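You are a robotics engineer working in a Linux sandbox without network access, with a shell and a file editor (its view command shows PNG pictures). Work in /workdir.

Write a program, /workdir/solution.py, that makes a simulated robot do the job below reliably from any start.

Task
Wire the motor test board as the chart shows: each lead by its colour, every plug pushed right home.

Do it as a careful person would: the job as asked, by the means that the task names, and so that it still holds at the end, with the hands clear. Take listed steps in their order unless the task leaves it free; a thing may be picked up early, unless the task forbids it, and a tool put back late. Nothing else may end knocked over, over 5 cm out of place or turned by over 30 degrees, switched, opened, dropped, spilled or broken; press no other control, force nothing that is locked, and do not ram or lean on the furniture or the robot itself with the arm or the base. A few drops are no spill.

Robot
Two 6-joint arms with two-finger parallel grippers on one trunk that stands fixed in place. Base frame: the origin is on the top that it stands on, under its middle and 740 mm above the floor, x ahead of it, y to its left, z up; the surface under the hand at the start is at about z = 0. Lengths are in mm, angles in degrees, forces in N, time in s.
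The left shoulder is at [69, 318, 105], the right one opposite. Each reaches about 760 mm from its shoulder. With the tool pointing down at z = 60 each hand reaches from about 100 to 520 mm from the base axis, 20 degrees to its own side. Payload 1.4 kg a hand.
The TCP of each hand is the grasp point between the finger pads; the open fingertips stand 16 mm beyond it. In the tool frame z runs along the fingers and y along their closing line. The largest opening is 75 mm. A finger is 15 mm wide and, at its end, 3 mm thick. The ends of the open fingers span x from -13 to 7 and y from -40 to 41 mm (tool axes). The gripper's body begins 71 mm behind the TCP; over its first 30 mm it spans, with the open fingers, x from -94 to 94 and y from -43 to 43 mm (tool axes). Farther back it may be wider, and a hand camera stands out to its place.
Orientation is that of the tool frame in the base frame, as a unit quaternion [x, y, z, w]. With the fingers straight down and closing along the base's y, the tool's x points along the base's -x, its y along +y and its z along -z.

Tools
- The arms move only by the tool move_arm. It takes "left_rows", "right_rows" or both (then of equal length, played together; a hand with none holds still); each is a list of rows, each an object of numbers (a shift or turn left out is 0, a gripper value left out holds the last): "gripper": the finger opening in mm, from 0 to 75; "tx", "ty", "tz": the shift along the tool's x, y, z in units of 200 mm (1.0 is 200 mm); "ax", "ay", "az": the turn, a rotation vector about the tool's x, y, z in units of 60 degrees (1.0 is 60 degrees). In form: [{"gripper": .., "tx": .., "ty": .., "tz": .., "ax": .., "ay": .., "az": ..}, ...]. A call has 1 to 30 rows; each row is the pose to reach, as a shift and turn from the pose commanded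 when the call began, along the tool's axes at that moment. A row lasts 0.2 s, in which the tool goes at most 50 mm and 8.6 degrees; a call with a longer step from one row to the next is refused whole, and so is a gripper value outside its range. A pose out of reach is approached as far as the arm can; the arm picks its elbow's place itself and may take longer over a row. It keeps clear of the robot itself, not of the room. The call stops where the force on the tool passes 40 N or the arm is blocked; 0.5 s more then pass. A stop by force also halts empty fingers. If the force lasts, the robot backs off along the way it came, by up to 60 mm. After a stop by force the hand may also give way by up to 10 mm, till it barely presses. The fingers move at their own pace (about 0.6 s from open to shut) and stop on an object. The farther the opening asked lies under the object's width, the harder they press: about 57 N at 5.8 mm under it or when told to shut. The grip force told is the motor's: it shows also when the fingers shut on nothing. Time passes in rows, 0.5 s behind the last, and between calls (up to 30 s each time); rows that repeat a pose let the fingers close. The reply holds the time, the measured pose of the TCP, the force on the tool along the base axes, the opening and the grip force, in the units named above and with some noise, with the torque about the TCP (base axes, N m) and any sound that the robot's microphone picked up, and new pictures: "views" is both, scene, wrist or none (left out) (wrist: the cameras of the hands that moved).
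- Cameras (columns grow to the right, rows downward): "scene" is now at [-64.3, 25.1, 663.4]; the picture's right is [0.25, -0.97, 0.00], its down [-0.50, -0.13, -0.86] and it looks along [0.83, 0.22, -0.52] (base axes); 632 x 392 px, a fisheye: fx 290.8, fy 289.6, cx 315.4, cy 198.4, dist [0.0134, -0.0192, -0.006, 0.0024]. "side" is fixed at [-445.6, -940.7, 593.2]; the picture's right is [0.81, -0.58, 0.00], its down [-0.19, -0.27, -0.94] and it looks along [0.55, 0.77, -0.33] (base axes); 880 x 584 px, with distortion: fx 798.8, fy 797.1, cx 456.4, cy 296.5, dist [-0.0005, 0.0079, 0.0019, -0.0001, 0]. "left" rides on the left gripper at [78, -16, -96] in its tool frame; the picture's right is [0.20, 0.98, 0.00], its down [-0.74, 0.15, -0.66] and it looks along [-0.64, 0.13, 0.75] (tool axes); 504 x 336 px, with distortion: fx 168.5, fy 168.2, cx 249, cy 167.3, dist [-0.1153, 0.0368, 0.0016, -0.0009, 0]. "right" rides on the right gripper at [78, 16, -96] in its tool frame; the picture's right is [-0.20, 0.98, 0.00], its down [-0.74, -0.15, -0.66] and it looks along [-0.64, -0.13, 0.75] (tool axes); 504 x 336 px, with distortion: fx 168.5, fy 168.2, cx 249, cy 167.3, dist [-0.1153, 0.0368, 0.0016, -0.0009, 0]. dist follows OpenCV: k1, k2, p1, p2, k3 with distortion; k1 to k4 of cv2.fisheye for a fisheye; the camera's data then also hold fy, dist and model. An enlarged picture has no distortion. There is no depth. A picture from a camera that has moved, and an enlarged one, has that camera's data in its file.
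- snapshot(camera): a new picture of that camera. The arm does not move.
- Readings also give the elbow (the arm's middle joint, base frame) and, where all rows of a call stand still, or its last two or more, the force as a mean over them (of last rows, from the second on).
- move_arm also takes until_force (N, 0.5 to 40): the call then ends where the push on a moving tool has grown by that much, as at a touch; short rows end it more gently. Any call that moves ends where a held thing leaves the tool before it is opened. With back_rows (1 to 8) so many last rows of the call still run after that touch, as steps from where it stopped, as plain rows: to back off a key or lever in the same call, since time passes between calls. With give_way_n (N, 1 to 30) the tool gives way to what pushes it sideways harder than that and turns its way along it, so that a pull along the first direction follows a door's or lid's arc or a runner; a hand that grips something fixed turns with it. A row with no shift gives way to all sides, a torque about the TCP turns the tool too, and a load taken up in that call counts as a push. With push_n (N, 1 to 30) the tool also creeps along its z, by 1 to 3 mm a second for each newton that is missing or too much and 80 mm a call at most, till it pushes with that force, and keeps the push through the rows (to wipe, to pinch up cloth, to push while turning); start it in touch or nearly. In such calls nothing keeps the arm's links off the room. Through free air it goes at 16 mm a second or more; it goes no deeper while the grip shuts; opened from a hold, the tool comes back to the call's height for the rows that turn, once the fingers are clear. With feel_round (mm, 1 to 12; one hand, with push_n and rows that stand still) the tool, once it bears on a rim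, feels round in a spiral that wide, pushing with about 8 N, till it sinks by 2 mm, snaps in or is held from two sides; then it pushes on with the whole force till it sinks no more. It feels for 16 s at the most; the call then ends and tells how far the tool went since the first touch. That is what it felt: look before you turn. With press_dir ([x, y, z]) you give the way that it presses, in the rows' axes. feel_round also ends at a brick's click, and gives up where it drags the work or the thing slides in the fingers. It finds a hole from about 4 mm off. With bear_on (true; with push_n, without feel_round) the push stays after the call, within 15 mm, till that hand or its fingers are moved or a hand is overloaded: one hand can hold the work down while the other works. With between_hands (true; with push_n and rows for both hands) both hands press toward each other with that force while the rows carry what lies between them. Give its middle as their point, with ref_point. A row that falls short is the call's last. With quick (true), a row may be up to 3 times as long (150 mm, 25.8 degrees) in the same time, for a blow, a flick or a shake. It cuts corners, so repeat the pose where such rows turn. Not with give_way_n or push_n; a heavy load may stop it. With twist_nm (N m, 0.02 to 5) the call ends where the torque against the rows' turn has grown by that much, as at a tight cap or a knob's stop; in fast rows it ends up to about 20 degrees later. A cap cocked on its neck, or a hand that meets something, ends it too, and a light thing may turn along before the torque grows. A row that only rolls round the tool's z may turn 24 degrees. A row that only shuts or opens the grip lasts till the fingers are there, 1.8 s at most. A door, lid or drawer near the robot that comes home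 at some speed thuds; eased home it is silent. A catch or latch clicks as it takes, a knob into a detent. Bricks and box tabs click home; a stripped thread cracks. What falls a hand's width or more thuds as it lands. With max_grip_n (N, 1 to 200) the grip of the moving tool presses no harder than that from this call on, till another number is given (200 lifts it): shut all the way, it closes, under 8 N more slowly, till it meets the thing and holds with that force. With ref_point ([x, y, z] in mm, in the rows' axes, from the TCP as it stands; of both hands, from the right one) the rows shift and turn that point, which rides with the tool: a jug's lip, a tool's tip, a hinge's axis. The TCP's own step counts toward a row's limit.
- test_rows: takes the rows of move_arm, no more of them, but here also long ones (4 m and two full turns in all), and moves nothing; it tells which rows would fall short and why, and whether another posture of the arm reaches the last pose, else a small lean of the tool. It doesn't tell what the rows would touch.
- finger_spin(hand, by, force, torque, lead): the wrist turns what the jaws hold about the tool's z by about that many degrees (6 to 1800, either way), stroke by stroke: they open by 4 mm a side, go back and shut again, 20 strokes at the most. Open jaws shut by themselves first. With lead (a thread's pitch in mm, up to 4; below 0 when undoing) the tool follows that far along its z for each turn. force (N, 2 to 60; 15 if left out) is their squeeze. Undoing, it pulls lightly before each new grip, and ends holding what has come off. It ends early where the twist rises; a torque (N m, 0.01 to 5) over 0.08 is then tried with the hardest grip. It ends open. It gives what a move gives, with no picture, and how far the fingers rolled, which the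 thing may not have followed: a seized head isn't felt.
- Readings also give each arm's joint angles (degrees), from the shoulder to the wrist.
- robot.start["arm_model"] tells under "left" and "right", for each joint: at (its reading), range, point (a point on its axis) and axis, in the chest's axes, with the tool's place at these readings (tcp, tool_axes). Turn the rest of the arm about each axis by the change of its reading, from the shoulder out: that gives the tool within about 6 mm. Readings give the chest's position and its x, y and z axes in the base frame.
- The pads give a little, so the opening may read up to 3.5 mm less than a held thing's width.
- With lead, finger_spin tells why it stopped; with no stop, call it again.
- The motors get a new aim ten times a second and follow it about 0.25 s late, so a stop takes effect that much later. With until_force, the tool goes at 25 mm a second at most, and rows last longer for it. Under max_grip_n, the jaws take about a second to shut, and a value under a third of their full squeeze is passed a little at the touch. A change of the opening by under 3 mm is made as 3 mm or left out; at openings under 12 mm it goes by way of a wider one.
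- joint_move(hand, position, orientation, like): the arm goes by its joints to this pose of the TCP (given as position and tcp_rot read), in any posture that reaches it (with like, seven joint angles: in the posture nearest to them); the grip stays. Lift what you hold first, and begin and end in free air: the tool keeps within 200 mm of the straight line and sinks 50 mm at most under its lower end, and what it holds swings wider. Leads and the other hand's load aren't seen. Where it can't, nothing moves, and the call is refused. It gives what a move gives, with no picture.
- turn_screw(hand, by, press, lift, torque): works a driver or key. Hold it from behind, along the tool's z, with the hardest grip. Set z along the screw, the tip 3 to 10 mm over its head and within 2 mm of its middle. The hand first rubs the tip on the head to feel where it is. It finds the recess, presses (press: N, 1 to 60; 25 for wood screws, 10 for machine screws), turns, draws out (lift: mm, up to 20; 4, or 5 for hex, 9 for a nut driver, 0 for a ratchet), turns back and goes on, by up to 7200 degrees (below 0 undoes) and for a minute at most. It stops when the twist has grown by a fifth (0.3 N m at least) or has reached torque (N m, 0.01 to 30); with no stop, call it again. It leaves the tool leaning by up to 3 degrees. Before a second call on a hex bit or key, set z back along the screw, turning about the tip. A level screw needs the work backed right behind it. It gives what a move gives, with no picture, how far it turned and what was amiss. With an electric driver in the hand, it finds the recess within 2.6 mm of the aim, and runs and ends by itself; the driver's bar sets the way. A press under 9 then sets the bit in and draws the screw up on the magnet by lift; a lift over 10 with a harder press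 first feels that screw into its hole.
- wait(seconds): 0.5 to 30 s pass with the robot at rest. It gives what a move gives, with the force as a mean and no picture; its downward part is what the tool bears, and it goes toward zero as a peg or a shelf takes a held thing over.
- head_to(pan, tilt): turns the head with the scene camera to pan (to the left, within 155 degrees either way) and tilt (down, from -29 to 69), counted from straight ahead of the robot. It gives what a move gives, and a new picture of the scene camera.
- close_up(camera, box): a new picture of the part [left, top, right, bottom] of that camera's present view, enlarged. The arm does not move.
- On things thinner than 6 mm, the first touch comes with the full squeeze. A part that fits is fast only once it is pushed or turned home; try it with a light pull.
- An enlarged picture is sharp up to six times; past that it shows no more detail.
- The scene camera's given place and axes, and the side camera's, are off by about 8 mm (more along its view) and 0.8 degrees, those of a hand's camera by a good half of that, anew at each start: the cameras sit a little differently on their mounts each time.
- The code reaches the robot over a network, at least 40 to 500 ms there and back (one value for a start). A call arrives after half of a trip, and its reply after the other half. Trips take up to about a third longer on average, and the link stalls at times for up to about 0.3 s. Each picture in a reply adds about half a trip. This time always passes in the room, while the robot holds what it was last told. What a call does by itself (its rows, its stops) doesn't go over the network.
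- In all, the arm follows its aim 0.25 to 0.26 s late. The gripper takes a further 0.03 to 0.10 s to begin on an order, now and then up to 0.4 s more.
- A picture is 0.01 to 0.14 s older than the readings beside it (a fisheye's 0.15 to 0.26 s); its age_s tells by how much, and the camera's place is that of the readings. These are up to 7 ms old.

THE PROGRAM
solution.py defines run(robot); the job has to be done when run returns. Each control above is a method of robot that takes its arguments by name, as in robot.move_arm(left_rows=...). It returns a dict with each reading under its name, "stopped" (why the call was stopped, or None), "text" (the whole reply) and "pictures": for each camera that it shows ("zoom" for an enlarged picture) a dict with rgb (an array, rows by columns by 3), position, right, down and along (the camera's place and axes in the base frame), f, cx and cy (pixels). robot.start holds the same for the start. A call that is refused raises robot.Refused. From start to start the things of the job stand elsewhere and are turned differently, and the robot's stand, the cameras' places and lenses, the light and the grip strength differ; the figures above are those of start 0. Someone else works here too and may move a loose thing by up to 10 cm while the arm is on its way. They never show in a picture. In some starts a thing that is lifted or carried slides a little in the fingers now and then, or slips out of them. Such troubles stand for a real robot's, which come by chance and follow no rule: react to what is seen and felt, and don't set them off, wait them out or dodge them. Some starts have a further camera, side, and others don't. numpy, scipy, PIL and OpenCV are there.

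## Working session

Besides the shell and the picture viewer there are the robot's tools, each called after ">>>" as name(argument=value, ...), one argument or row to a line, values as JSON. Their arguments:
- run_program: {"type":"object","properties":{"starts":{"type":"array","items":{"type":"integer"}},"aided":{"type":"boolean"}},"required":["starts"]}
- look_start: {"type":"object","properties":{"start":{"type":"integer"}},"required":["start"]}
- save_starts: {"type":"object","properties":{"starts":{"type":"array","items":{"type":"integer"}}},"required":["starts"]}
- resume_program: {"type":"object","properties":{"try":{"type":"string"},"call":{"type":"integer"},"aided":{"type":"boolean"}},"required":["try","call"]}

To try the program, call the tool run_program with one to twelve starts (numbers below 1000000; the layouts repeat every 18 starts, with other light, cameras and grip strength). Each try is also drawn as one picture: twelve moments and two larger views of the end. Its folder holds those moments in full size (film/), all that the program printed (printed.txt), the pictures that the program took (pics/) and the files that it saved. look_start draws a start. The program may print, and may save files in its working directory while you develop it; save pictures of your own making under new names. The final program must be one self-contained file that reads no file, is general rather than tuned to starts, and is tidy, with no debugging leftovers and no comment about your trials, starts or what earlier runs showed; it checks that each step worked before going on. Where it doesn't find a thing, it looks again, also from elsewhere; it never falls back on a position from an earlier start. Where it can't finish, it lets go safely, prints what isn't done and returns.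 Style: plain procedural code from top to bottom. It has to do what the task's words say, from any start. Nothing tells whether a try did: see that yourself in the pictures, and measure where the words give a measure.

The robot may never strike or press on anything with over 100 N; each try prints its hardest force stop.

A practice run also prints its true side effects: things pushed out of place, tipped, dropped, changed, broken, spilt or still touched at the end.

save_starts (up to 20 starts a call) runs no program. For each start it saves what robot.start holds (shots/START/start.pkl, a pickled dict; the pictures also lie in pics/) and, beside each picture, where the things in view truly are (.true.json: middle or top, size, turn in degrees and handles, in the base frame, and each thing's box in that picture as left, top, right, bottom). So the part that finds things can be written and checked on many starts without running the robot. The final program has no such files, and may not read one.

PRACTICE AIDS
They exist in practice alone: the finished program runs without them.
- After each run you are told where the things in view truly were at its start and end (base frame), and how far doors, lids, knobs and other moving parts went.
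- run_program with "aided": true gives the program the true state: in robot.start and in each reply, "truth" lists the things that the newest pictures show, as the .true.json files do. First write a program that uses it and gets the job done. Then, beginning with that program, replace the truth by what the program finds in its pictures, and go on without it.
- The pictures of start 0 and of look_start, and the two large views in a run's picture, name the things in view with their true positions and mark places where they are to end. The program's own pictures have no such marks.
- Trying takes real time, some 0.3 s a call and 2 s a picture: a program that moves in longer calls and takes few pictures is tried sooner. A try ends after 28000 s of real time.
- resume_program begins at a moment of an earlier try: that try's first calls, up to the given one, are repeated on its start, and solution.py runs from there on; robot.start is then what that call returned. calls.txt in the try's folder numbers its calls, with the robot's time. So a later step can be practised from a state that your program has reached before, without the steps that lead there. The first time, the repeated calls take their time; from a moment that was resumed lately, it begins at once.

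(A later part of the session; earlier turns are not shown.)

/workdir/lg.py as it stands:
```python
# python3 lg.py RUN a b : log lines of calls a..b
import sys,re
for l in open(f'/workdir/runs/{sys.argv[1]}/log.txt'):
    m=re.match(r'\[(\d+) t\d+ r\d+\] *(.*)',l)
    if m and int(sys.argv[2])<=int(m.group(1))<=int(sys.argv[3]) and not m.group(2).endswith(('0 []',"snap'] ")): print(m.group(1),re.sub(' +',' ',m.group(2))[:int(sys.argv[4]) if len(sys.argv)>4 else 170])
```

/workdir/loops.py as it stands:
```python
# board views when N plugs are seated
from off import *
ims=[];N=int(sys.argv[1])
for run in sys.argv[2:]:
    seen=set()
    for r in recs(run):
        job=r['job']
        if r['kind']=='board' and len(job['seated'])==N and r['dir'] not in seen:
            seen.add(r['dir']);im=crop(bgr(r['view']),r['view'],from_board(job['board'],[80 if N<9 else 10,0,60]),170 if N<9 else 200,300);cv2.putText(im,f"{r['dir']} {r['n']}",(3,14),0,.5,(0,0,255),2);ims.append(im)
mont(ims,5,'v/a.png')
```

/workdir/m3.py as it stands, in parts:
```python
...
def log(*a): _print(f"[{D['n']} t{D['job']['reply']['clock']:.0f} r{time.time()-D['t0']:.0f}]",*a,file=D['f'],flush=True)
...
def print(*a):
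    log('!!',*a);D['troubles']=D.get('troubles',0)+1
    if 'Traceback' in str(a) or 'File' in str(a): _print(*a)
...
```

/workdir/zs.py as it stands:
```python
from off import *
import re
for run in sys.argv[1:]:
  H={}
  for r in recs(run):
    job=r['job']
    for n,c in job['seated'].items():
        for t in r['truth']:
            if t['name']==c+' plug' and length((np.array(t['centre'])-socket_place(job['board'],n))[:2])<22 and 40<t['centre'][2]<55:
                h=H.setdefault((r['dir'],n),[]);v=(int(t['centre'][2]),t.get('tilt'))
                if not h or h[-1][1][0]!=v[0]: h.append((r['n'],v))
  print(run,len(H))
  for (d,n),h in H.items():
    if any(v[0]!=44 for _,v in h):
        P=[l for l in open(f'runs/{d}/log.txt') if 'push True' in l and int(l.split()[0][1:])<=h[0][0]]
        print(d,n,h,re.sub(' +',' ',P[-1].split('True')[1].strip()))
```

View /workdir/v/a.png

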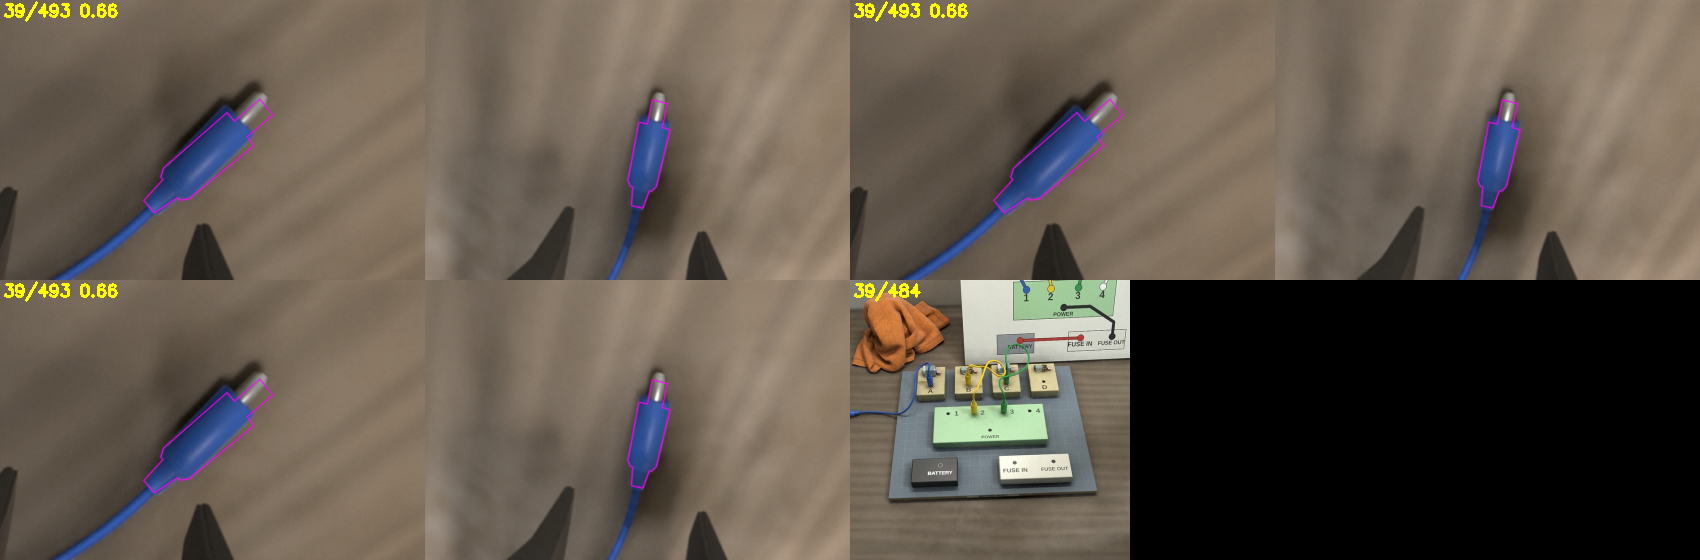

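```bash
cd /workdir && cat show.py && cat m3.py | head -150
```

```text
# python3 show.py RUN:n,n,... ... : recorded views at/before these calls
from off import *
ims=[]
for a in sys.argv[1:]:
    run,ns=a.split(':');R=[r for r in recs(run) if r['dir']==run]
    for n in ns.split(','):
        kind={'h':'hand','e':'head','d':'held','b':'board','z':'end'}[n[0]];r=[r for r in R if r['kind']==kind and r['n']<=int(n[1:])][-1];v=r['view'];job=r['job']
        im=bgr(v);g=min(2.2,110/np.median(im));im=np.uint8(np.clip(im*max(g,1),0,255));txt=''
        if 'other' in r:
            o=dict(r['other'],rgb=np.float32(r['other']['rgb']));i2=np.uint8(np.clip(bgr(o)*max(g,1),0,255))
            for p,q in triangulate_plugs(job,[o,v],r['colour'],r['near'],r['radius']): draw_plug(im,v,p);draw_plug(i2,o,p);txt+=f' {q:.2f}'
            im=np.hstack([i2,im])
        elif kind in('hand','head'):
            for p,q in find_plugs(job,v,r['colour'],r['near'],r['radius']): draw_plug(im,v,p);txt+=f' {q:.2f}'
            cv2.drawMarker(im,tuple(np.int32(to_pixel(v,r['near']))),(0,255,255),0,10)
        if kind=='held':
            f,c=fit_held([v],r['colour'],r['held'],3,8);draw_plug(im,v,f);txt=f' {held_angle(f):.0f} {c:.2f}'
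        im=cv2.resize(im,None,fx=(k:=int(os.environ.get('H',280))/im.shape[0]),fy=k,interpolation=cv2.INTER_AREA);cv2.putText(im,f"{run[9:]}/{r['n']}{txt}",(3,16),0,.55,(0,255,255),2);ims.append(im)
rows=[[]]
for im in ims:
    if sum(i.shape[1] for i in rows[-1])+im.shape[1]>1700: rows.append([])
    rows[-1].append(im)
rows=[np.hstack(r) for r in rows];W=max(r.shape[1] for r in rows)
cv2.imwrite('v/a.png',np.vstack([np.pad(r,((0,0),(0,W-r.shape[1]),(0,0))) for r in rows]))
def hook(name,after=None,before=None):
    f=globals()[name]
    def g(*a,**k):
        if before: before(*a,**k)
        r=f(*a,**k)
        if after: after(r,*a,**k)
        return r
    globals()[name]=g
def B(job,p): return to_board(job['board'],p).round().astype(int)
def f1(x): return round(float(x),1)
_print=print
def log(*a): _print(f"[{D['n']} t{D['job']['reply']['clock']:.0f} r{time.time()-D['t0']:.0f}]",*a,file=D['f'],flush=True)
class Enough(BaseException): pass
def print(*a):
    log('!!',*a);D['troubles']=D.get('troubles',0)+1
    if 'Traceback' in str(a) or 'File' in str(a): _print(*a)
def tr(job): return [(B(job,t['centre']).tolist(),t.get('tilt')) for t in true_plugs(D['c'])]
def begin(job,c):
    D.update(c=c);call(job,'wait',seconds=.5);save(job,f"job{D['n']}");log('==',c,empty_sockets(job,c),job['tries'])
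    if D.get('troubles',0)>=TROUBLES or time.time()-D['t0']>SECONDS: raise Enough
hook('solve_calibration',lambda r,job,s,t:log('cal',round(r,2),job['board'],list(t),[len(v) for v in s.values()]))
hook('next_plug',before=begin)
hook('track_board',lambda r,job:(D['b'] is job['board'] or log('  board moved',job['board']-D['b']),rec('board',job,r[0])),lambda job:D.update(b=job['board']))
hook('pull_out',lambda r,job,h,n:log(' pulled',h,n,*D['steps']),lambda *a:D.update(steps=[]))
hook('set_grip',lambda r,job,h,o,force=200:o==0 and force==200 and traceback.extract_stack()[-3].name in('pick','pull_out') and log('  shut',opening(job,h),tool_point(true_pose(job,h),PAD)-D['aim']))
hook('free_hand',before=lambda job,c:log('  free',opening(job,job['busy']),*D.get('steps',[])))
hook('find_plugs',lambda r,job,v,c,near,rad:(rec('hand' if rad<100 else 'head',job,v,near=near,radius=rad,colour=c),log('  see',rad,[(B(job,p[0]).tolist(),round(heading(p[1])),round(float(q),2)) for p,q in r[:3]])))
def stereo(r,job,vs,c,near,rad):
    rec('hand',job,vs[1],near=near,radius=rad,colour=c,other=dict(vs[0],rgb=np.uint8(np.clip(vs[0]['rgb']+.5,0,255))))
    log('  ste',rad,[(B(job,p[0]).tolist(),round(heading(p[1])),round(np.degrees(np.arccos(-p[1][2]))),round(float(q),2)) for p,q in r[:3]],'T',[t for t in tr(job) if length(t[0]-B(job,near))<rad+20])
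hook('triangulate_plugs',stereo)
def hang(r,job,h,pose,height=None,hanging=0,**k):
    if hanging and HANG: rec('end',job,look_from_head(job,true_pose(job,h)[0]-100*UP,170))
HANG=0
hook('travel',hang)
hook('pick',lambda r,job,h,c,p,*a:log(' picked',h,hinge(r),round(held_angle(r)),opening(job,h)))
hook('put_down',lambda r,job,*a:log(' put down',B(job,job['last seen'][D['c']][0])))
hook('lay_other_plug',lambda r,job,*a:log(' laid',B(job,job['last seen'][D['c']][0])))
hook('look_at_held',lambda r,job,h,held:rec('held',job,r,hand=h,colour=D['c'],held=held))
hook('fit_held',lambda r,v,c,held,*a:log('  held',hinge(r[0]),f1(held_angle(r[0])),'exp',f1(held_angle(held)),round(float(r[1]),2),opening(D['job'],D['job']['busy']),tr(D['job'])))
def step(r,job,h,p):
    held,w=D['sw'];q=tool_point(true_pose(job,h),hinge(held))-w[0];D['steps'].append(f"{q@w[1]-PIN_RADIUS:.0f},{q[2]:.0f},{(job['command'][h]-read_joints(job,h))[3]:.1f},{opening(job,h)}")
hook('press_on',lambda *a:'swing' in [f.name for f in traceback.extract_stack()] and step(*a))
hook("swing",lambda r,job,h,held,w,b:log('  swung at',B(job,w[0]),round(heading(w[1])),*D['steps']),lambda job,h,held,w,b:D.update(sw=(held,w),steps=[]))
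hook('socket_near',lambda r,v,g:D.update(sq=r[1]))
hook('touch_and_look',lambda r,job,h,held,c,v,s,az,side:log('  touch az',round(az),'hinge',hinge(r[0]),'socket off',(r[1]-s)[:2],round(D['sq'],2)))
hook('come_down',lambda r,job,h,p,t,tol,b:D.update(aim=t) or tol<1 and log('  down',tool_point(true_pose(job,h),p)-t))
hook('pushing',lambda r,h,j,p,f:D['steps'].append(f"{TOP-tool_point(true_pose(D['job'],h),p)[2]:.1f}/{D['job']['reply'][h+'_ft_force'][2]:.0f}"))
hook('anchor',before=lambda job,h:log('  anchor',h,job['command'][h]-read_joints(job,h)))
hook('plan_grasp',lambda r,job,h,p,like=None:like and r[1] and log('  plan',h,round(r[0]),r[2],read_joints(job,h).round()))
hook('push_home',lambda r,job,h,held,az,s:log('  push',r,tool_point(true_pose(job,h),pin_end(held))-s,job['snapped'],*D['steps']),lambda *a:D.update(steps=[]))
hook('draw_from_heap',lambda r,job,c,p:r and log('  drawn from heap'))
hook('note_heaps',lambda r,job,v:rec('end',job,v))
def main(job):
    D['job']=job;D['f']=open('log.txt','w')
    try:
        if not job['wiring']: prepare(job)
        if 'looks' not in job: job['chart']=(job['board'],job['chart'][0]);[park(job,h) for h in HANDS];remember_board(job)
        for k in range(2):
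            for c in ORDER or lead_order(job): wire(job,c)
            inspect(job)
    except Enough: pass
    if holds_lead(job,job['busy']): let_go(job,job['busy'])
    inspect(job)
    rec('end',job,look_from_head(job,from_board(job['board'],[20,0,40]),230))
    _print(len(job['seated']),'seated',D.get('troubles',0),'troubles',round(time.time()-D['t0']),'s')
ORDER=None;TROUBLES=4;SECONDS=1200
```

```bash
cd /workdir && H=400 python3 show.py 053_start39:d502,d516,d521,d570 2>&1 | tail -3
```

```text
(no output)
```

View /workdir/v/a.png

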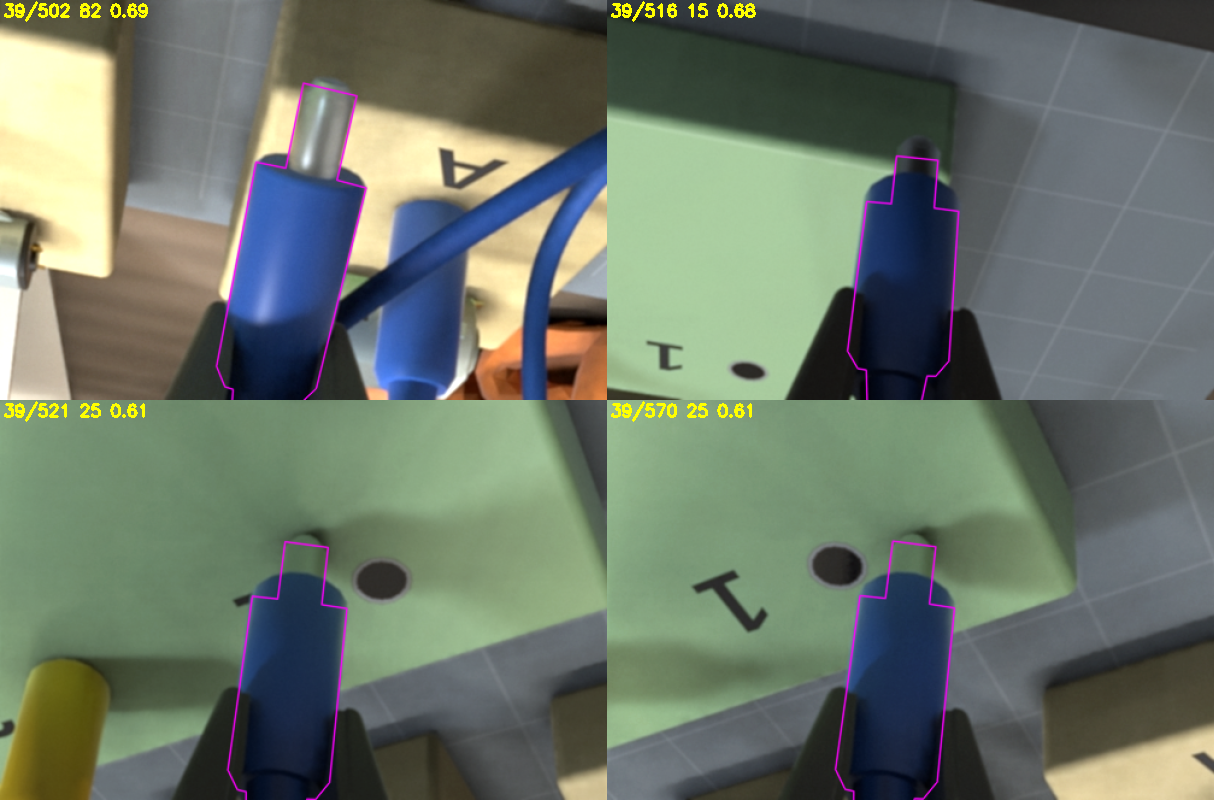

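```bash
cd /workdir && grep -H "push False" runs/04[5-9]*/log.txt runs/05*/log.txt | awk '{print}' | python3 -c "
import sys,re,collections
c=collections.defaultdict(list)
for l in sys.stdin:
    m=re.search(r'runs/(\S+)/log.txt:\[(\d+).*push False \[\s*(\S+)\s+(\S+)\s+(\S+?)\s*\]',l)
    c[m[1]].append((int(m[2]),float(m[5])))
for k,v in c.items(): print(k,v)
"; grep -H "does not go into" runs/0[345]*/log.txt runs/05*/printed.txt | cut -c1-140; python3 lg.py 053_start41 1047 1310 190 | grep -v "see 180\|shut\|anchor" | head -70
```

```text
050_start30 [(984, -0.2)]
051_start36 [(336, -0.4)]
051_start37 [(336, -0.4)]
051_start45 [(840, -0.2), (856, -3.2), (865, -2.7), (872, -0.3), (881, -0.2), (902, -1.8), (912, 0.3), (919, 0.1), (934, -0.2), (943, -2.7), (950, 0.3), (958, 0.1)]
053_start39 [(527, -0.3), (538, -4.8), (543, -0.0), (555, -4.6), (566, -0.1), (577, -0.1), (588, -4.2), (600, 0.3), (611, -4.7), (622, -4.3), (638, -0.4), (645, -0.3), (657, -4.4), (668, -4.5), (675, -0.4)]
runs/047_start11/log.txt:[718 t1024 r1515] !! blue lead: the plug does not go into socket A
runs/047_start2/log.txt:[1001 t1329 r2037] !! black lead: the plug does not go into socket FUSE OUT
runs/051_start45/log.txt:[958 t1278 r1787] !! red lead: the plug does not go into socket BATTERY
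runs/053_start39/log.txt:[675 t864 r1275] !! blue lead: the plug does not go into socket 1
1047 == red ['FUSE IN'] 1
1054 see 360 [([63, 254, 6], 46, 0.54)]
1063 ste 55 [([64, 256, 5], 47, 91, 0.75)] T [([56, 259, 6], 90)]
1063 plan left 207 28 [-38. 22. 93. 65. 91. 11.]
1068 picked left [12.9 0. 9.6] -91 10.5
1072 put down [ 49 243 6]
1076 == red ['FUSE IN'] 2
1083 see 360 [([41, 233, 6], 34, 0.55)]
1091 ste 55 [([43, 236, 5], 36, 90, 0.77)] T [([35, 238, 6], 90)]
1091 plan left 207 28 [-36. 15. 102. 62. 90. 2.]
1096 picked left [13.6 0. 9.9] -90 10.5
1100 put down [ 40 231 6]
1104 == red ['FUSE IN'] 3
1110 ste 170 [([37, 222, 5], 28, 96, 0.58)] T [([-80, 93, 44], 1), ([31, 225, 6], 90)]
1116 ste 55 [([38, 223, 5], 29, 91, 0.76)] T [([31, 225, 6], 90)]
1116 plan left 207 28 [-34. 14. 104. 62. 90. -4.]
1122 picked left [13.4 0. 10. ] -91 10.5
1126 put down [ 40 231 6]
1130 == red ['FUSE IN'] 4
1143 ste 170 [([34, 220, 9], 27, 96, 0.59)] T [([-80, 93, 44], 1), ([30, 224, 6], 90)]
1149 ste 55 [([38, 222, 5], 29, 90, 0.69)] T [([30, 224, 6], 90)]
1149 plan left 207 28 [-33. 13. 105. 63. 90. -4.]
1157 picked left [14. 0. 9.8] -90 10.5
1161 put down [ 40 231 6]
1165 == red ['FUSE IN'] 5
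1174 >> ['heard: pop'] ['next_plug', 'take_plug', 'pull_out', 'draw_out']
1175 pulled left BATTERY 8.5/1 8.3/-7 7.6/-11 6.1/-9
1177 laid [ -1 222 30]
1181 held [-2.4 0.3 4.4] 25.0 exp 25.0 0.83 10.5 [([-78, 143, 67], 5), ([38, 277, 6], 90)]
1186 held [-2.4 0.3 4.4] 25.1 exp 25.0 0.71 10.5 [([-86, 98, 53], 6), ([27, 253, 6], 90)]
1186 touch az 69 hinge [-3.2 0.6 6.3] socket off [0. 1.8] 0.78
1189 down [-0.3 0.4 -2.1]
1194 push True [ 0.3 0.7 -9.3] 11 2.1/2 5.6/12 11.2/13 11.3/19
1201 == red ['FUSE IN'] 1
1213 ste 55 [([35, 249, 5], 47, 90, 0.74)] T [([28, 252, 6], 90)]
1213 plan left 207 28 [-39. 16. 101. 63. 91. 9.]
1219 picked left [12.8 0. 9.9] -90 10.1
1223 put down [ 19 245 6]
1227 == red ['FUSE IN'] 2
1238 ste 55 [([17, 235, 5], 37, 89, 0.71)] T [([9, 237, 6], 90)]
1238 plan left 207 28 [-38. 11. 107. 62. 90. 1.]
1244 picked left [15. 0. 9.8] -89 10.1
1248 put down [ 11 232 6]
1252 == red ['FUSE IN'] 3
1258 ste 170 [([5, 217, 9], 43, 93, 0.59)] T [([-79, 93, 44], 1), ([-1, 222, 8], 82)]
1264 ste 55 [([7, 219, 6], 45, 83, 0.68)] T [([-1, 222, 8], 82)]
1264 plan left 207 28 [-37. 8. 111. 62. 91. 7.]
1269 picked left [13.2 0. 8.3] -83 10.5
1273 put down [ 11 232 6]
1277 == red ['FUSE IN'] 4
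1284 see 360 [([10, 216, 6], 43, 0.56)]
1292 ste 55 [([11, 218, 6], 45, 82, 0.7)] T [([4, 220, 8], 82)]
1292 plan left 207 28 [-37. 9. 110. 61. 91. 10.]
1297 picked left [12.9 0. 7.3] -83 10.5
1301 put down [ 11 232 6]
1305 == red ['FUSE IN'] 5
```

```bash
cd /workdir && python3 lg.py 053_start49 160 360 190 | grep -v "see 180\|anchor\|free" | head -50; echo; python3 lg.py 053_start39 1107 1325 190 | grep -v "see 180\|anchor\|free\|held\|touch\|down \[-\?[0-9]\.\|push" | head -40
```

```text
163 == yellow ['2'] 1
174 ste 55 [([3, 189, 10], 160, 81, 0.78)] T [([4, 189, 7], 82)]
174 plan left 5 28 [-42. 16. 102. 75. 79. -95.]
180 ste 55 [([3, 190, 10], 158, 82, 0.66)] T [([4, 189, 7], 82)]
180 plan left 8 28 [-33. 27. 88. 81. 90. -48.]
190 shut 0.0 [-3. 0.2 7.4]
190 !! yellow lead: the fingers did not close on the plug alone
197 == yellow ['2'] 2
209 ste 170 [([-1, 189, 12], 161, 85, 0.49)] T [([-2, 188, 7], 83)]
215 ste 55 [([-3, 189, 11], 158, 82, 0.74)] T [([-2, 188, 7], 83)]
215 plan left 146 28 [-37. 29. 86. 82. 87. -36.]
222 shut 0.0 [-0.8 3.8 4.6]
222 !! yellow lead: the fingers did not close on the plug alone
229 == yellow ['2'] 3
235 ste 170 [([-4, 188, 5], 168, 70, 0.54)] T [([-6, 185, 6], 90)]
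241 ste 55 [([-7, 187, 8], 176, 95, 0.68)] T [([-6, 185, 6], 90)]
241 plan left 441 28 [-31. 29. 87. 86. 92. -69.]
253 shut 0.0 [-4.3 0.5 11.3]
253 !! yellow lead: the fingers did not close on the plug alone
260 == yellow ['2'] 4
272 ste 55 [([-16, 187, 8], 173, 90, 0.95)] T [([-17, 186, 6], 90)]
272 plan left 404 16 [-62. 28. 91. 83. 56. -49.]
280 shut 10.0 [-0.5 0.3 4. ]
281 picked left [-10. 0. 22.2] 111 10.0
285 put down [ 48 221 6]
289 == yellow ['2'] 5
294 shut 10.0 [-0. -0.1 -0.6]
298 >> ['heard: pop'] ['next_plug', 'take_plug', 'pull_out', 'draw_out']
299 pulled left B 9.1/2 8.7/-7 8.4/-10 5.6/-12
301 laid [ 19 152 30]
305 held [-2.5 0.1 3.6] 26.2 exp 25.0 0.64 10.0 [([-44, 196, 6], 90), ([60, 79, 65], 4)]
310 held [-2.6 0.1 3.6] 26.3 exp 26.2 0.66 10.0 [([6, 191, 7], 82), ([121, 50, 53], 1)]
310 touch az 8 hinge [-4. 0.4 6.1] socket off [ 0.6 -0.9] 0.57
314 down [ 0.1 0. -2.4]
319 push True [ 0.3 -0.5 -9.4] 1 2.4/6 5.4/11 10.8/18 13.2/22
326 == yellow ['2'] 1
337 ste 55 [([6, 192, 10], 150, 87, 0.74)] T [([7, 191, 7], 83)]
337 plan left 312 28 [-40. 27. 87. 86. 77. -87.]
345 shut 10.0 [-3.1 1.3 6. ]
346 picked left [-1.4 0. 17.1] 90 10.0
350 put down [ 48 221 6]
354 == yellow ['2'] 2

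1107 == white ['D', '4'] 1
1111 see 360 [([-119, 94, 18], -89, 0.4)]
1115 see 360 [([259, -435, 6], 80, 0.79), ([300, -440, 6], 80, 0.76)]
1123 ste 55 [([257, -433, 5], 83, 92, 0.99), ([298, -438, 5], 85, 93, 0.94)] T []
1123 plan right 79 28 [-31. 57. 42. 67. 65. 98.]
1130 shut 0.0 [ 5.8 -3.2 10.4]
1130 !! white lead: the fingers did not close on the plug alone
1137 == white ['D', '4'] 2
1145 ste 55 [([298, -438, 5], 84, 91, 0.96)] T []
1145 plan right 504 22 [-30. 55. 46. 64. 66. 104.]
1152 ste 55 [([263, -434, 5], 76, 87, 0.82), ([300, -439, 5], 79, 87, 0.51), ([357, -371, 6], -11, 75, 0.35)] T []
1152 plan right 258 28 [-25. 49. 57. 41. 63. -60.]
1158 ste 55 [([262, -436, 5], 79, 91, 0.99), ([298, -441, 5], 84, 92, 0.96)] T []
1158 plan right 259 28 [-30. 53. 51. 62. 66. 105.]
1168 shut 0.0 [-1.2 -0.4 2.3]
1168 !! white lead: the fingers did not close on the plug alone
1175 == white ['D', '4'] 3
1181 ste 170 [([277, -438, 5], 64, 84, 0.89), ([295, -439, 5], 68, 78, 0.58), ([237, -534, 5], -101, 95, 0.38)] T []
1188 ste 55 [([285, -437, 5], 60, 86, 0.49), ([300, -438, 5], 74, 87, 0.35)] T []
1188 plan right 55 28 [-27. 55. 45. 53. 51. -49.]
1195 ste 55 [([278, -437, 5], 66, 91, 0.99)] T []
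1195 plan right 393 28 [-30. 58. 40. 66. 67. 107.]
1200 shut 0.0 [ 1. -0.5 3.7]
1200 !! white lead: the fingers did not close on the plug alone
1207 == white ['D', '4'] 4
1216 ste 55 [([295, -440, 5], 51, 87, 0.67), ([340, -454, 5], 41, 89, 0.36)] T []
1216 plan right 294 28 [-27. 58. 39. 56. 51. -48.]
1220 shut 9.6 [ 0.2 -1.4 1.2]
1221 picked right [11.4 0. 3.6] -42 9.6
1226 put down [ 100 -320 6]
1230 == white ['D', '4'] 5
1238 ste 55 [([100, -303, 8], -85, 68, 0.74)] T []
1238 plan right -9 28 [ 8. 20. 97. 63. 100. -95.]
1243 shut 9.9 [-2.6 0.1 -4.8]
1244 picked right [1.2 0. 5.7] 57 9.9
1246 laid [ 132 -263 30]
1263 swung at [ 59 -90 21] 0 20,20,-0.4,10.7 17,24,1.2,10.7 13,26,2.1,10.7 9,29,2.7,10.7 5,30,3.2,10.7 0,31,3.2,10.7
1273 down [ 0.4 -0.2 -1.4]
1285 == white ['4'] 1
1289 see 360 [([130, -205, 6], -125, 0.59), ([-119, 112, 18], 89, 0.5), ([-119, 94, 18], -91, 0.46)]
```

```bash
cd /workdir && python3 lg.py 053_start51 153 440 190 | grep -v "see 180\|anchor\|free" | head -70; H=250 python3 show.py 053_start49:h185,h220,h250 053_start39:h1125,h1160,h1195,h1305 053_start51:h255 053_start41:h725
```

```text
153 == yellow ['2'] 1
162 ste 55 [([40, 190, 11], 141, 70, 0.64)] T [([39, 194, 11], 65)]
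162 plan left -8 28 [-28. 35. 74. 86. 74. -73.]
168 ste 55 [([40, 191, 10], 140, 61, 0.56)] T [([39, 194, 11], 65)]
168 plan left -4 28 [-14. 27. 86. 75. 98. -53.]
173 shut 9.9 [-2.1 -1.5 -0.8]
174 picked left [-0.9 0. 12.2] 56 9.9
178 held [-0.8 -0.2 12.2] 62.7 exp 55.5 0.74 9.9 [([69, -3, 67], 40), ([113, 41, 44], 1)]
191 swung at [59 -6 21] 4 21,21,-0.4,10.7 17,25,1.2,10.9 15,26,2.5,10.9 11,27,3.2,10.9 5,30,3.0,10.9 -2,31,2.7,10.9
192 held [-0.1 0.3 14.1] -3.0 exp 24.0 0.48 9.9 [([66, -3, 67], 15), ([113, 41, 44], 1)]
194 held [-0.3 0.6 13.5] -1.9 exp 24.0 0.43 9.9 [([68, -4, 85], 15), ([113, 41, 44], 1)]
196 held [-0.4 0.4 13.1] -1.4 exp 24.0 0.39 9.9 [([69, -4, 105], 15), ([113, 41, 44], 1)]
196 !! yellow lead: the plug has slipped in the fingers
201 put down [ 84 230 6]
205 == yellow ['2'] 2
209 see 360 [([103, 180, 17], 52, 0.44), ([115, 191, 10], 59, 0.41)]
219 ste 55 [([109, 183, 10], 46, 66, 0.52)] T [([108, 187, 16], 63)]
219 plan left 285 28 [ -17. 22. 91. 70. 86. -113.]
227 shut 1.8 [-1.3 -1.4 0.6]
228 picked left [-0.2 0. 13.4] 79 1.8
232 put down [ 84 230 6]
237 == yellow ['2'] 3
243 ste 170 [([81, 196, 8], 85, 71, 0.51), ([80, 182, 36], 13, 43, 0.3)] T [([79, 199, 9], 73)]
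249 ste 55 [([81, 195, 9], 86, 75, 0.86)] T [([79, 199, 9], 73)]
249 plan left 51 28 [ -23. 22. 91. 70. 79. -103.]
258 shut 0.0 [4.1 3. 4.5]
258 !! yellow lead: the fingers did not close on the plug alone
266 == yellow ['2'] 4
272 see 360 [([78, 202, 6], 109, 0.41)]
280 ste 55 [([77, 201, 6], 103, 84, 0.7)] T [([76, 205, 7], 84)]
280 plan left 317 28 [-32. 25. 89. 67. 92. 78.]
284 shut 10.1 [ 0.1 1.9 -0.6]
285 picked left [16.6 0. 7.7] -81 10.1
289 put down [ 84 230 6]
293 == yellow ['2'] 5
304 shut 10.1 [-2.3 -0.1 0.3]
308 >> ['heard: pop'] ['next_plug', 'take_plug', 'pull_out', 'draw_out']
309 pulled left B 8.1/3 6.8/-8 6.3/-10 5.5/-9
311 laid [ 66 179 30]
315 held [-3.6 -0.1 2.7] 30.6 exp 25.0 0.73 9.9 [([26, 212, 10], 68), ([60, 93, 67], 10)]
320 held [-3.7 -0.1 2.8] 30.7 exp 30.6 0.72 9.9 [([129, 187, 15], 53), ([122, 49, 53], 1)]
320 touch az 0 hinge [-5.5 0.1 6. ] socket off [-2.3 1.6] 0.48
329 down [-0.2 0.3 -1.8]
334 push True [ 0.3 -0.5 -9.3] 1 1.8/2 5.7/11 11.9/17 14.8/21
341 == yellow ['2'] 1
355 ste 170 [([132, 186, 18], 73, 60, 0.44), ([126, 174, 35], -128, 19, 0.37)] T [([132, 190, 13], 58), ([114, 41, 44], 0)]
361 ste 55 [([132, 183, 17], 72, 60, 0.37)] T [([132, 190, 13], 58)]
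361 plan left 41 28 [-23. 39. 58. 81. 91. 29.]
367 ste 55 [([133, 187, 12], 74, 55, 0.75)] T [([132, 190, 13], 58)]
367 plan left 37 28 [-16. 31. 76. 75. 86. -94.]
372 shut 4.7 [0.5 0.1 0.2]
373 picked left [ 0.1 0. 10.6] 55 4.2
377 put down [ 84 230 6]
381 == yellow ['2'] 2
385 see 360 [([82, 198, 6], 139, 0.44)]
393 ste 55 [([81, 198, 6], 129, 86, 0.56)] T [([80, 203, 6], 87)]
393 plan left 317 28 [-32. 21. 94. 67. 92. 105.]
397 shut 9.9 [ 0.1 -0.9 -0.3]
398 picked left [14.1 0. 8.2] -83 9.9
402 put down [ 84 230 6]
406 == yellow ['2'] 3
412 ste 170 [([83, 204, 5], 116, 79, 0.46), ([90, 191, 6], 136, 78, 0.35)] T [([82, 207, 6], 86)]
418 ste 55 [([83, 202, 5], 117, 87, 0.67)] T [([82, 207, 6], 86)]
418 plan left 231 28 [-22. 36. 72. 81. 83. -71.]
426 shut 3.1 [-0.2 1.8 8.7]
427 picked left [ 0.1 0. 20.2] 97 3.1
431 put down [ 84 230 6]
436 == yellow ['2'] 4
```

View /workdir/v/a.png

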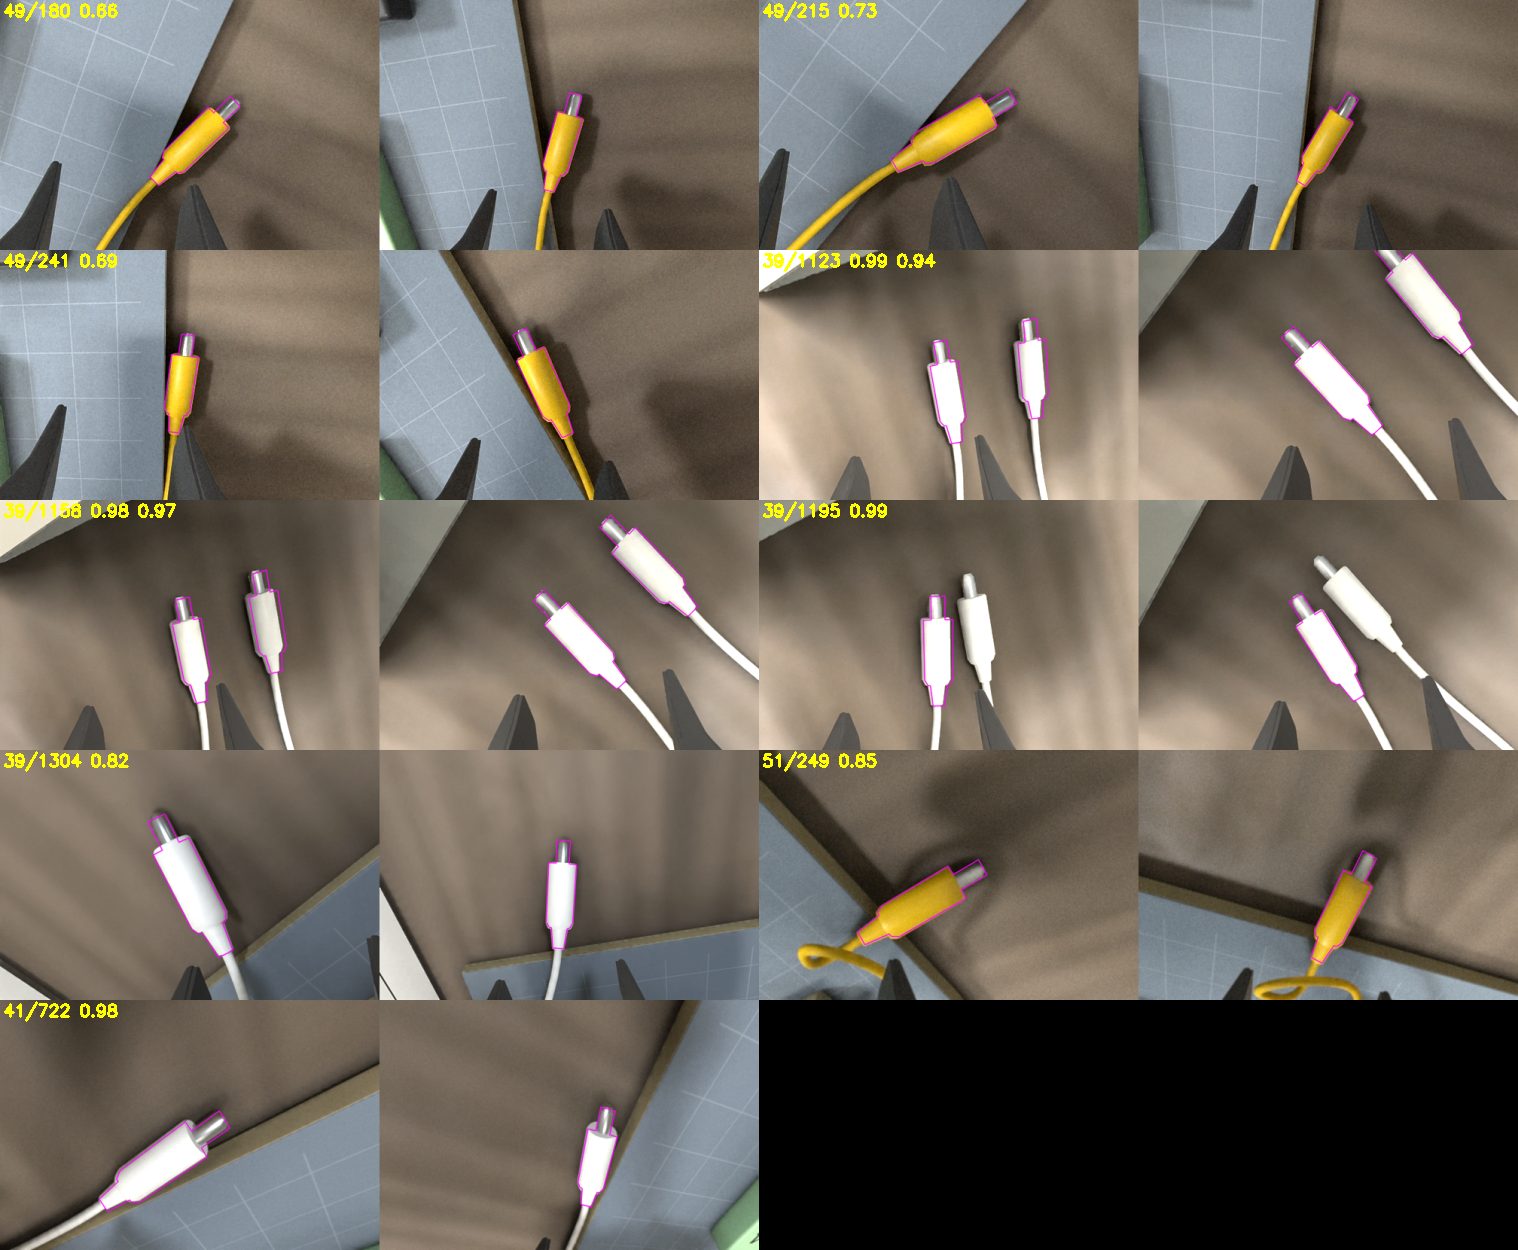

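```bash
cd /workdir && python3 loops.py 4 053; python3 zs.py 053; cat src/p2_arm.py | sed -n 1,219p
```

```text
053 35
053_start51 B [(152, (44, 2)), (204, (45, 4)), (236, (46, 4)), (340, (44, 0)), (380, (45, 4))] [ 0.3 1.1 -9.1] 1 1.7/3 5.7/11 11.7/15 12.3/20
# ---------------------------------------------------------------- arm model

def chain(hand, joints):
    """Each joint's axis and a point on it, and the tool's pose."""
    mirror = MIRROR[hand]
    swing = turn([0, 0, mirror * joints[0]])
    pitches = np.cumsum(joints[1:4]) - [0, ELBOW_BEND, 0]
    points = [ARM_BASE[hand], ARM_BASE[hand] + SHOULDER_OUT * swing[:, 0]]
    for link, pitch in zip((UPPER_ARM, FOREARM, WRIST), np.radians(pitches)):
        points.append(points[-1] + link * (np.sin(pitch) * swing[:, 0] + np.cos(pitch) * UP))
    wrist = swing @ turn([0, pitches[2], 0])
    tool = wrist @ turn([mirror * (joints[4] - 90), 0, 0]) @ turn([0, 0, mirror * joints[5]])
    axes = [mirror * UP, *[swing[:, 1]] * 3, mirror * wrist[:, 0], mirror * tool[:, 2]]
    return np.array(axes), np.array(points + points[-1:]), (points[-1] + tool @ WRIST_TO_TCP, tool)


def pose_of(hand, joints):
    return chain(hand, joints)[2]


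def joints_of(hand, pose):
    """Inverse of pose_of; beyond the arm's reach the elbow comes out straight."""
    mirror = MIRROR[hand]
    wrist = pose[0] - pose[1] @ WRIST_TO_TCP - ARM_BASE[hand]
    tool = turn([0, 0, -heading(wrist)]) @ pose[1]
    pitch = np.arctan2(tool[0, 2], tool[2, 2]) % (2 * np.pi)
    out = np.hypot(wrist[0], wrist[1]) - SHOULDER_OUT - WRIST * np.sin(pitch)
    rise = wrist[2] - WRIST * np.cos(pitch)
    cosine = (out ** 2 + rise ** 2 - UPPER_ARM ** 2 - FOREARM ** 2) / (2 * UPPER_ARM * FOREARM)
    elbow = np.arccos(min(1.0, max(-1.0, cosine)))
    shoulder = np.arctan2(out, rise) - np.arctan2(FOREARM * np.sin(elbow), UPPER_ARM + FOREARM * np.cos(elbow))
    joints = [mirror * np.arctan2(wrist[1], wrist[0]), shoulder, elbow, pitch - shoulder - elbow,
              mirror * np.arctan2(-tool[1, 2], np.hypot(tool[1, 0], tool[1, 1])),
              mirror * np.arctan2(tool[1, 0], tool[1, 1])]
    return np.degrees(joints) + [0, 0, ELBOW_BEND, -ELBOW_BEND, 90, 0]


def levers(hand, joints, point):
    """How far a point that rides with the tool moves per radian of each joint (6 by 3)."""
    axes, pivots, _ = chain(hand, joints)
    return np.cross(axes, point - pivots)


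def droop(hand, joints):
    """How far the arm's weight bends each joint beyond its reading."""
    axes, pivots, (_, tool) = chain(hand, joints)
    centres = np.vstack([(pivots[1:5] + pivots[2:6]) / 2, pivots[5] + tool @ [10, 0, 80]])
    moments = np.array([LINK_MASS[max(j - 1, 0):] @ (centres[max(j - 1, 0):] - pivots[j]) for j in range(6)])
    return SAG * 9.81e-3 * (axes[:, 1] * moments[:, 0] - axes[:, 0] * moments[:, 1])


def read_pose(job, hand):
    reply = job["reply"]
    return np.array(reply[hand + "_position"], float), Rotation.from_quat(reply[hand + "_tcp_rot"]).as_matrix()


def read_joints(job, hand):
    return joints_of(hand, read_pose(job, hand))


def true_pose(job, hand, joints=None):
    """Where the tool really is when the motors stand at these angles (default: now)."""
    joints = read_joints(job, hand) if joints is None else joints
    position, rotation = pose_of(hand, joints + job["offset"][hand] + droop(hand, joints))
    return position + job["shift"][hand], rotation


def motor_angles(job, hand, pose):
    joints = joints_of(hand, (pose[0] - job["shift"][hand], pose[1]))
    return joints - job["offset"][hand] - droop(hand, joints)


def reach_of(hand, place):
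    return length((place - ARM_BASE[hand])[:2])


def other_hand(hand):
    return HANDS[hand == "left"]


def slack(job, hand, pose):
    """Degrees left to the nearest joint limit at a pose; below 0 it is out of reach."""
    joints = joints_of(hand, (pose[0] - job["shift"][hand], pose[1]))
    motors = joints - job["offset"][hand]
    return min((motors - JOINT_MIN).min(), (JOINT_MAX - motors).min(), joints[2] - JOINT_MIN[2])


# ---------------------------------------------------------------- moving

def call(job, control, **arguments):
    """Use a control of the robot, and keep count of the plugs that are heard to snap in and to pop out."""
    try:
        reply = getattr(job["robot"], control)(**arguments)
    except job["robot"].Refused as refusal:
        raise Trouble(f"{control} was refused: {refusal}") from None
    if "left_position" in reply:
        job["reply"] = reply
    for line in reply["text"].splitlines():
        if line.startswith("heard"):
            job["snapped"] += line.count("snap") - line.count("pop")
    return reply


def anchor(job, hand):
    """Command the arm by its joints to stay where it is; afterwards the command is known exactly."""
    joints = job["command"][hand] = read_joints(job, hand)
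    position, rotation = pose_of(hand, joints)
    with contextlib.suppress(Trouble):
        call(job, "joint_move", hand=hand, position=position.tolist(),
             orientation=Rotation.from_matrix(rotation).as_quat().tolist(), like=np.insert(joints, 2, 0).tolist())


def settle(job, hand):
    """Let the arm come to rest in free air and see that it stands where it was told to."""
    call(job, "wait", seconds=0.5)
    if (np.abs(job["command"][hand] - read_joints(job, hand)) > 1.5 * FRICTION + 0.5).any():
        anchor(job, hand)


def drive(job, hand, aims, step=40.0, grip=None, **options):
    """Command a list of motor angles in turn, in rows of at most step mm."""
    path = [job["command"][hand]]
    for aim in aims:
        aim = np.clip(aim, JOINT_MIN - [0, 0, 5, 0, 0, 0], JOINT_MAX)
        for count in itertools.count(1):
            between = np.linspace(path[-1], aim, count + 1)
            poses = [pose_of(hand, joints) for joints in between]
            if all(length(b[0] - a[0]) <= step and length(turn_between(a[1], b[1])) <= 8.3
                   for a, b in zip(poses, poses[1:])):
                break
        path += list(between[1:])
    for first in range(1, len(path), 30):
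        origin, axes = pose_of(hand, path[first - 1])
        rows = []
        for joints in path[first:first + 30]:
            position, rotation = pose_of(hand, joints)
            values = np.r_[(position - origin) @ axes / 200, turn_between(axes, rotation) / 60]
            rows.append(dict(zip(("tx", "ty", "tz", "ax", "ay", "az"), values.tolist())))
            job["command"][hand] = joints
        if grip is not None:
            rows[0]["gripper"] = float(grip)
        reply = call(job, "move_arm", **{hand + "_rows": rows}, **options)
        if reply["stopped"]:
            anchor(job, hand)
            raise Trouble(reply["stopped"])


def move(job, hand, poses, **options):
    """Take the real tool through poses, leading each joint by what its friction holds back."""
    last, aims = read_joints(job, hand), []
    for pose in poses:
        joints = motor_angles(job, hand, pose)
        aims.append(joints + FRICTION * np.clip((joints - last) / 0.15, -1, 1))
        last = joints
    drive(job, hand, aims, **options)
    if np.abs(job["command"][hand] - read_joints(job, hand)).max() > 12:
        anchor(job, hand)
        raise Trouble("the arm does not follow")


def line(start, end, step=25.0):
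    """Poses along the straight way from one pose (left out) to another."""
    spin = turn_between(start[1], end[1])
    count = int(max(length(end[0] - start[0]) / step, length(spin) / 7)) + 1
    return [(start[0] + part * (end[0] - start[0]), start[1] @ turn(part * spin))
            for part in np.arange(1, count + 1) / count]


def slide(job, hand, pose, step=25.0, **options):
    move(job, hand, line(true_pose(job, hand), pose, step), **options)


def press_on(job, hand, pose):
    """Step toward a pose against a resistance, keeping up the load that each joint bears already."""
    joints, aim = read_joints(job, hand), motor_angles(job, hand, pose)
    lead = job["command"][hand] - joints
    load = np.clip(lead - np.clip(lead, -FRICTION, FRICTION), -MOST_LOAD, MOST_LOAD)
    drive(job, hand, [aim + load + FRICTION * np.clip((aim - joints) / 0.15, -1, 1)], step=12)


def tool_point(pose, point):
    return pose[0] + pose[1] @ point


def pushing(hand, joints, point, force):
    """The command that makes a point of the tool push with a force while the motors stand at these angles."""
    return joints + levers(hand, joints, tool_point(pose_of(hand, joints), point)) @ force / 1000 / STIFFNESS


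def come_down(job, hand, point, target, tolerance, beyond):
    """Aim a point of the tool at a target with the wrist, then lower it there from the shoulder."""
    for tries_left in range(7, -1, -1):
        joints, command = read_joints(job, hand), job["command"][hand].copy()
        arms = np.radians(levers(hand, joints, tool_point(pose_of(hand, joints), point))[[1, 3, 4]])
        change = np.linalg.solve(arms.T, target - tool_point(true_pose(job, hand), point))
        misses = np.abs(change[1:]) * length(arms[1:])
        if misses.max() < tolerance or not tries_left:
            break
        for joint, angle, miss in zip((3, 4), change[1:], misses):
            if miss >= tolerance:
                lead = max(FRICTION[joint], np.sign(angle) * (command[joint] - joints[joint]))
                command[joint] = joints[joint] + np.clip(angle + np.sign(angle) * lead, -5, 5)
        drive(job, hand, [command])
    joints[1] += change[0] + FRICTION[1] + min(beyond / length(arms[0]), beyond / 5)
    drive(job, hand, [joints], step=8)


def relax(job, hand):
    drive(job, hand, [read_joints(job, hand)])


def set_grip(job, hand, opening, force=200):
    drive(job, hand, [job["command"][hand]], grip=opening, max_grip_n=force)


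def opening(job, hand):
    return job["reply"][hand + "_opening"]
```

View /workdir/v/a.png

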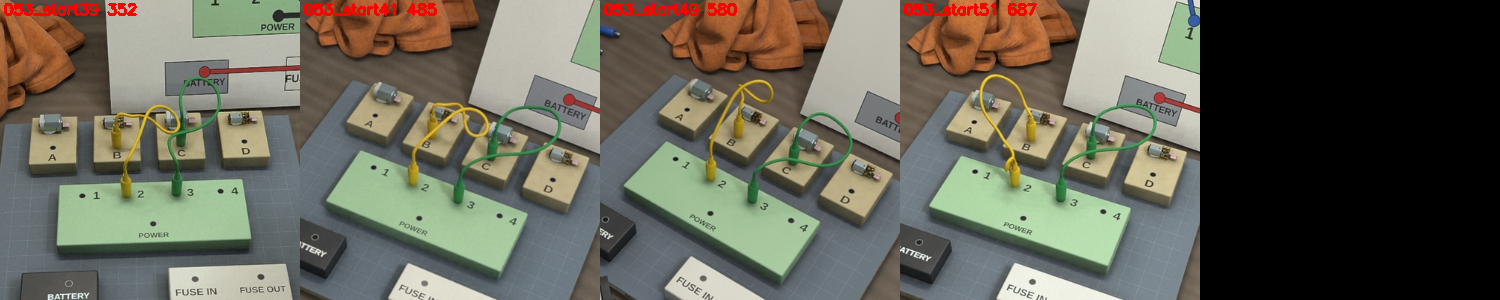

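```bash
cd /workdir && cat zs.py; for r in 045 046 047 050 051; do python3 zs.py $r | cut -c1-220; done
```

```text
from off import *
import re
for run in sys.argv[1:]:
  H={}
  for r in recs(run):
    job=r['job']
    for n,c in job['seated'].items():
        for t in r['truth']:
            if t['name']==c+' plug' and length((np.array(t['centre'])-socket_place(job['board'],n))[:2])<22 and 40<t['centre'][2]<55:
                h=H.setdefault((r['dir'],n),[]);v=(int(t['centre'][2]),t.get('tilt'))
                if not h or h[-1][1][0]!=v[0]: h.append((r['n'],v))
  print(run,len(H))
  for (d,n),h in H.items():
    if any(v[0]!=44 for _,v in h):
        P=[l for l in open(f'runs/{d}/log.txt') if 'push True' in l and int(l.split()[0][1:])<=h[0][0]]
        print(d,n,h,re.sub(' +',' ',P[-1].split('True')[1].strip()))
045 7
046 28
046_start13 C [(368, (44, 6)), (400, (47, 3)), (516, (44, 2)), (592, (45, 3))] [-0.2 0.3 -8.7] ['snap'] 2.2/3 4.7/13 9.7/17 11.2/20
047 30
047_start11 C [(331, (44, 0)), (499, (48, 1)), (528, (51, 1)), (532, (48, 1)), (590, (53, 2)), (636, (48, 2)), (1122, (47, 2))] [ 0.1 -1.5 -8.3] ['snap'] 2.1/6 5.4/11 10.5/17 13.6/19
047_start11 3 [(424, (44, 1)), (499, (48, 4)), (516, (49, 1)), (528, (50, 2)), (532, (49, 1)), (590, (50, 2)), (636, (49, 2)), (1122, (48, 2))] [ 0.2 0.1 -8.7] ['snap'] 2.2/1 5.5/12 10.2/18 14.9/23
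047_start3 B [(133, (44, 0)), (461, (47, 7)), (527, (46, 9))] [-0.2 -1.2 -8.7] ['snap'] 1.1/4 5.9/12 8.2/-0
047_start5 B [(156, (44, 1)), (190, (45, 1))] [ 0.1 -1. -8.7] ['snap'] 2.2/4 5.1/11 10.7/18 16.2/20
047_start5 A [(530, (44, 1)), (1021, (45, 3))] [-0. 0.8 -8.9] ['snap'] 2.3/5 5.3/10 10.8/19 14.9/20
047_start5 1 [(588, (44, 1)), (1064, (45, 5))] [ 0.1 0.4 -9. ] ['snap'] 2.5/6 4.9/13 9.6/16 10.0/22
047_start5 BATTERY [(1036, (44, 1)), (1120, (45, 4))] [ 0.2 -0.1 -8. ] ['snap'] 2.4/7 4.6/13 9.7/16 9.9/20
050 33
050_start20 B [(141, (46, 3))] [ 0.1 -0.1 -8.1] 1 2.1/-1 6.5/11 12.3/17 14.2/19 19.1/21 20.8/25
050_start29 B [(159, (44, 2)), (281, (45, 3)), (331, (44, 1))] [ 0.2 0. -9.1] 1 2.5/2 5.3/12 11.1/15 11.9/20
050_start29 C [(643, (44, 1)), (705, (45, 3))] [ 0.1 -1.1 -9.5] 3 2.2/5 5.6/12 11.2/17 13.5/21
050_start30 B [(128, (44, 1)), (424, (45, 4)), (462, (44, 1)), (534, (45, 4)), (579, (46, 14))] [ 0.1 0. -9.4] 1 2.2/2 5.7/13 11.4/17 12.2/20
050_start30 3 [(756, (44, 1)), (1002, (46, 4))] [ 0. 0.1 -9.4] 1 1.5/2 7.0/10 14.4/15 17.5/18
051 40
```

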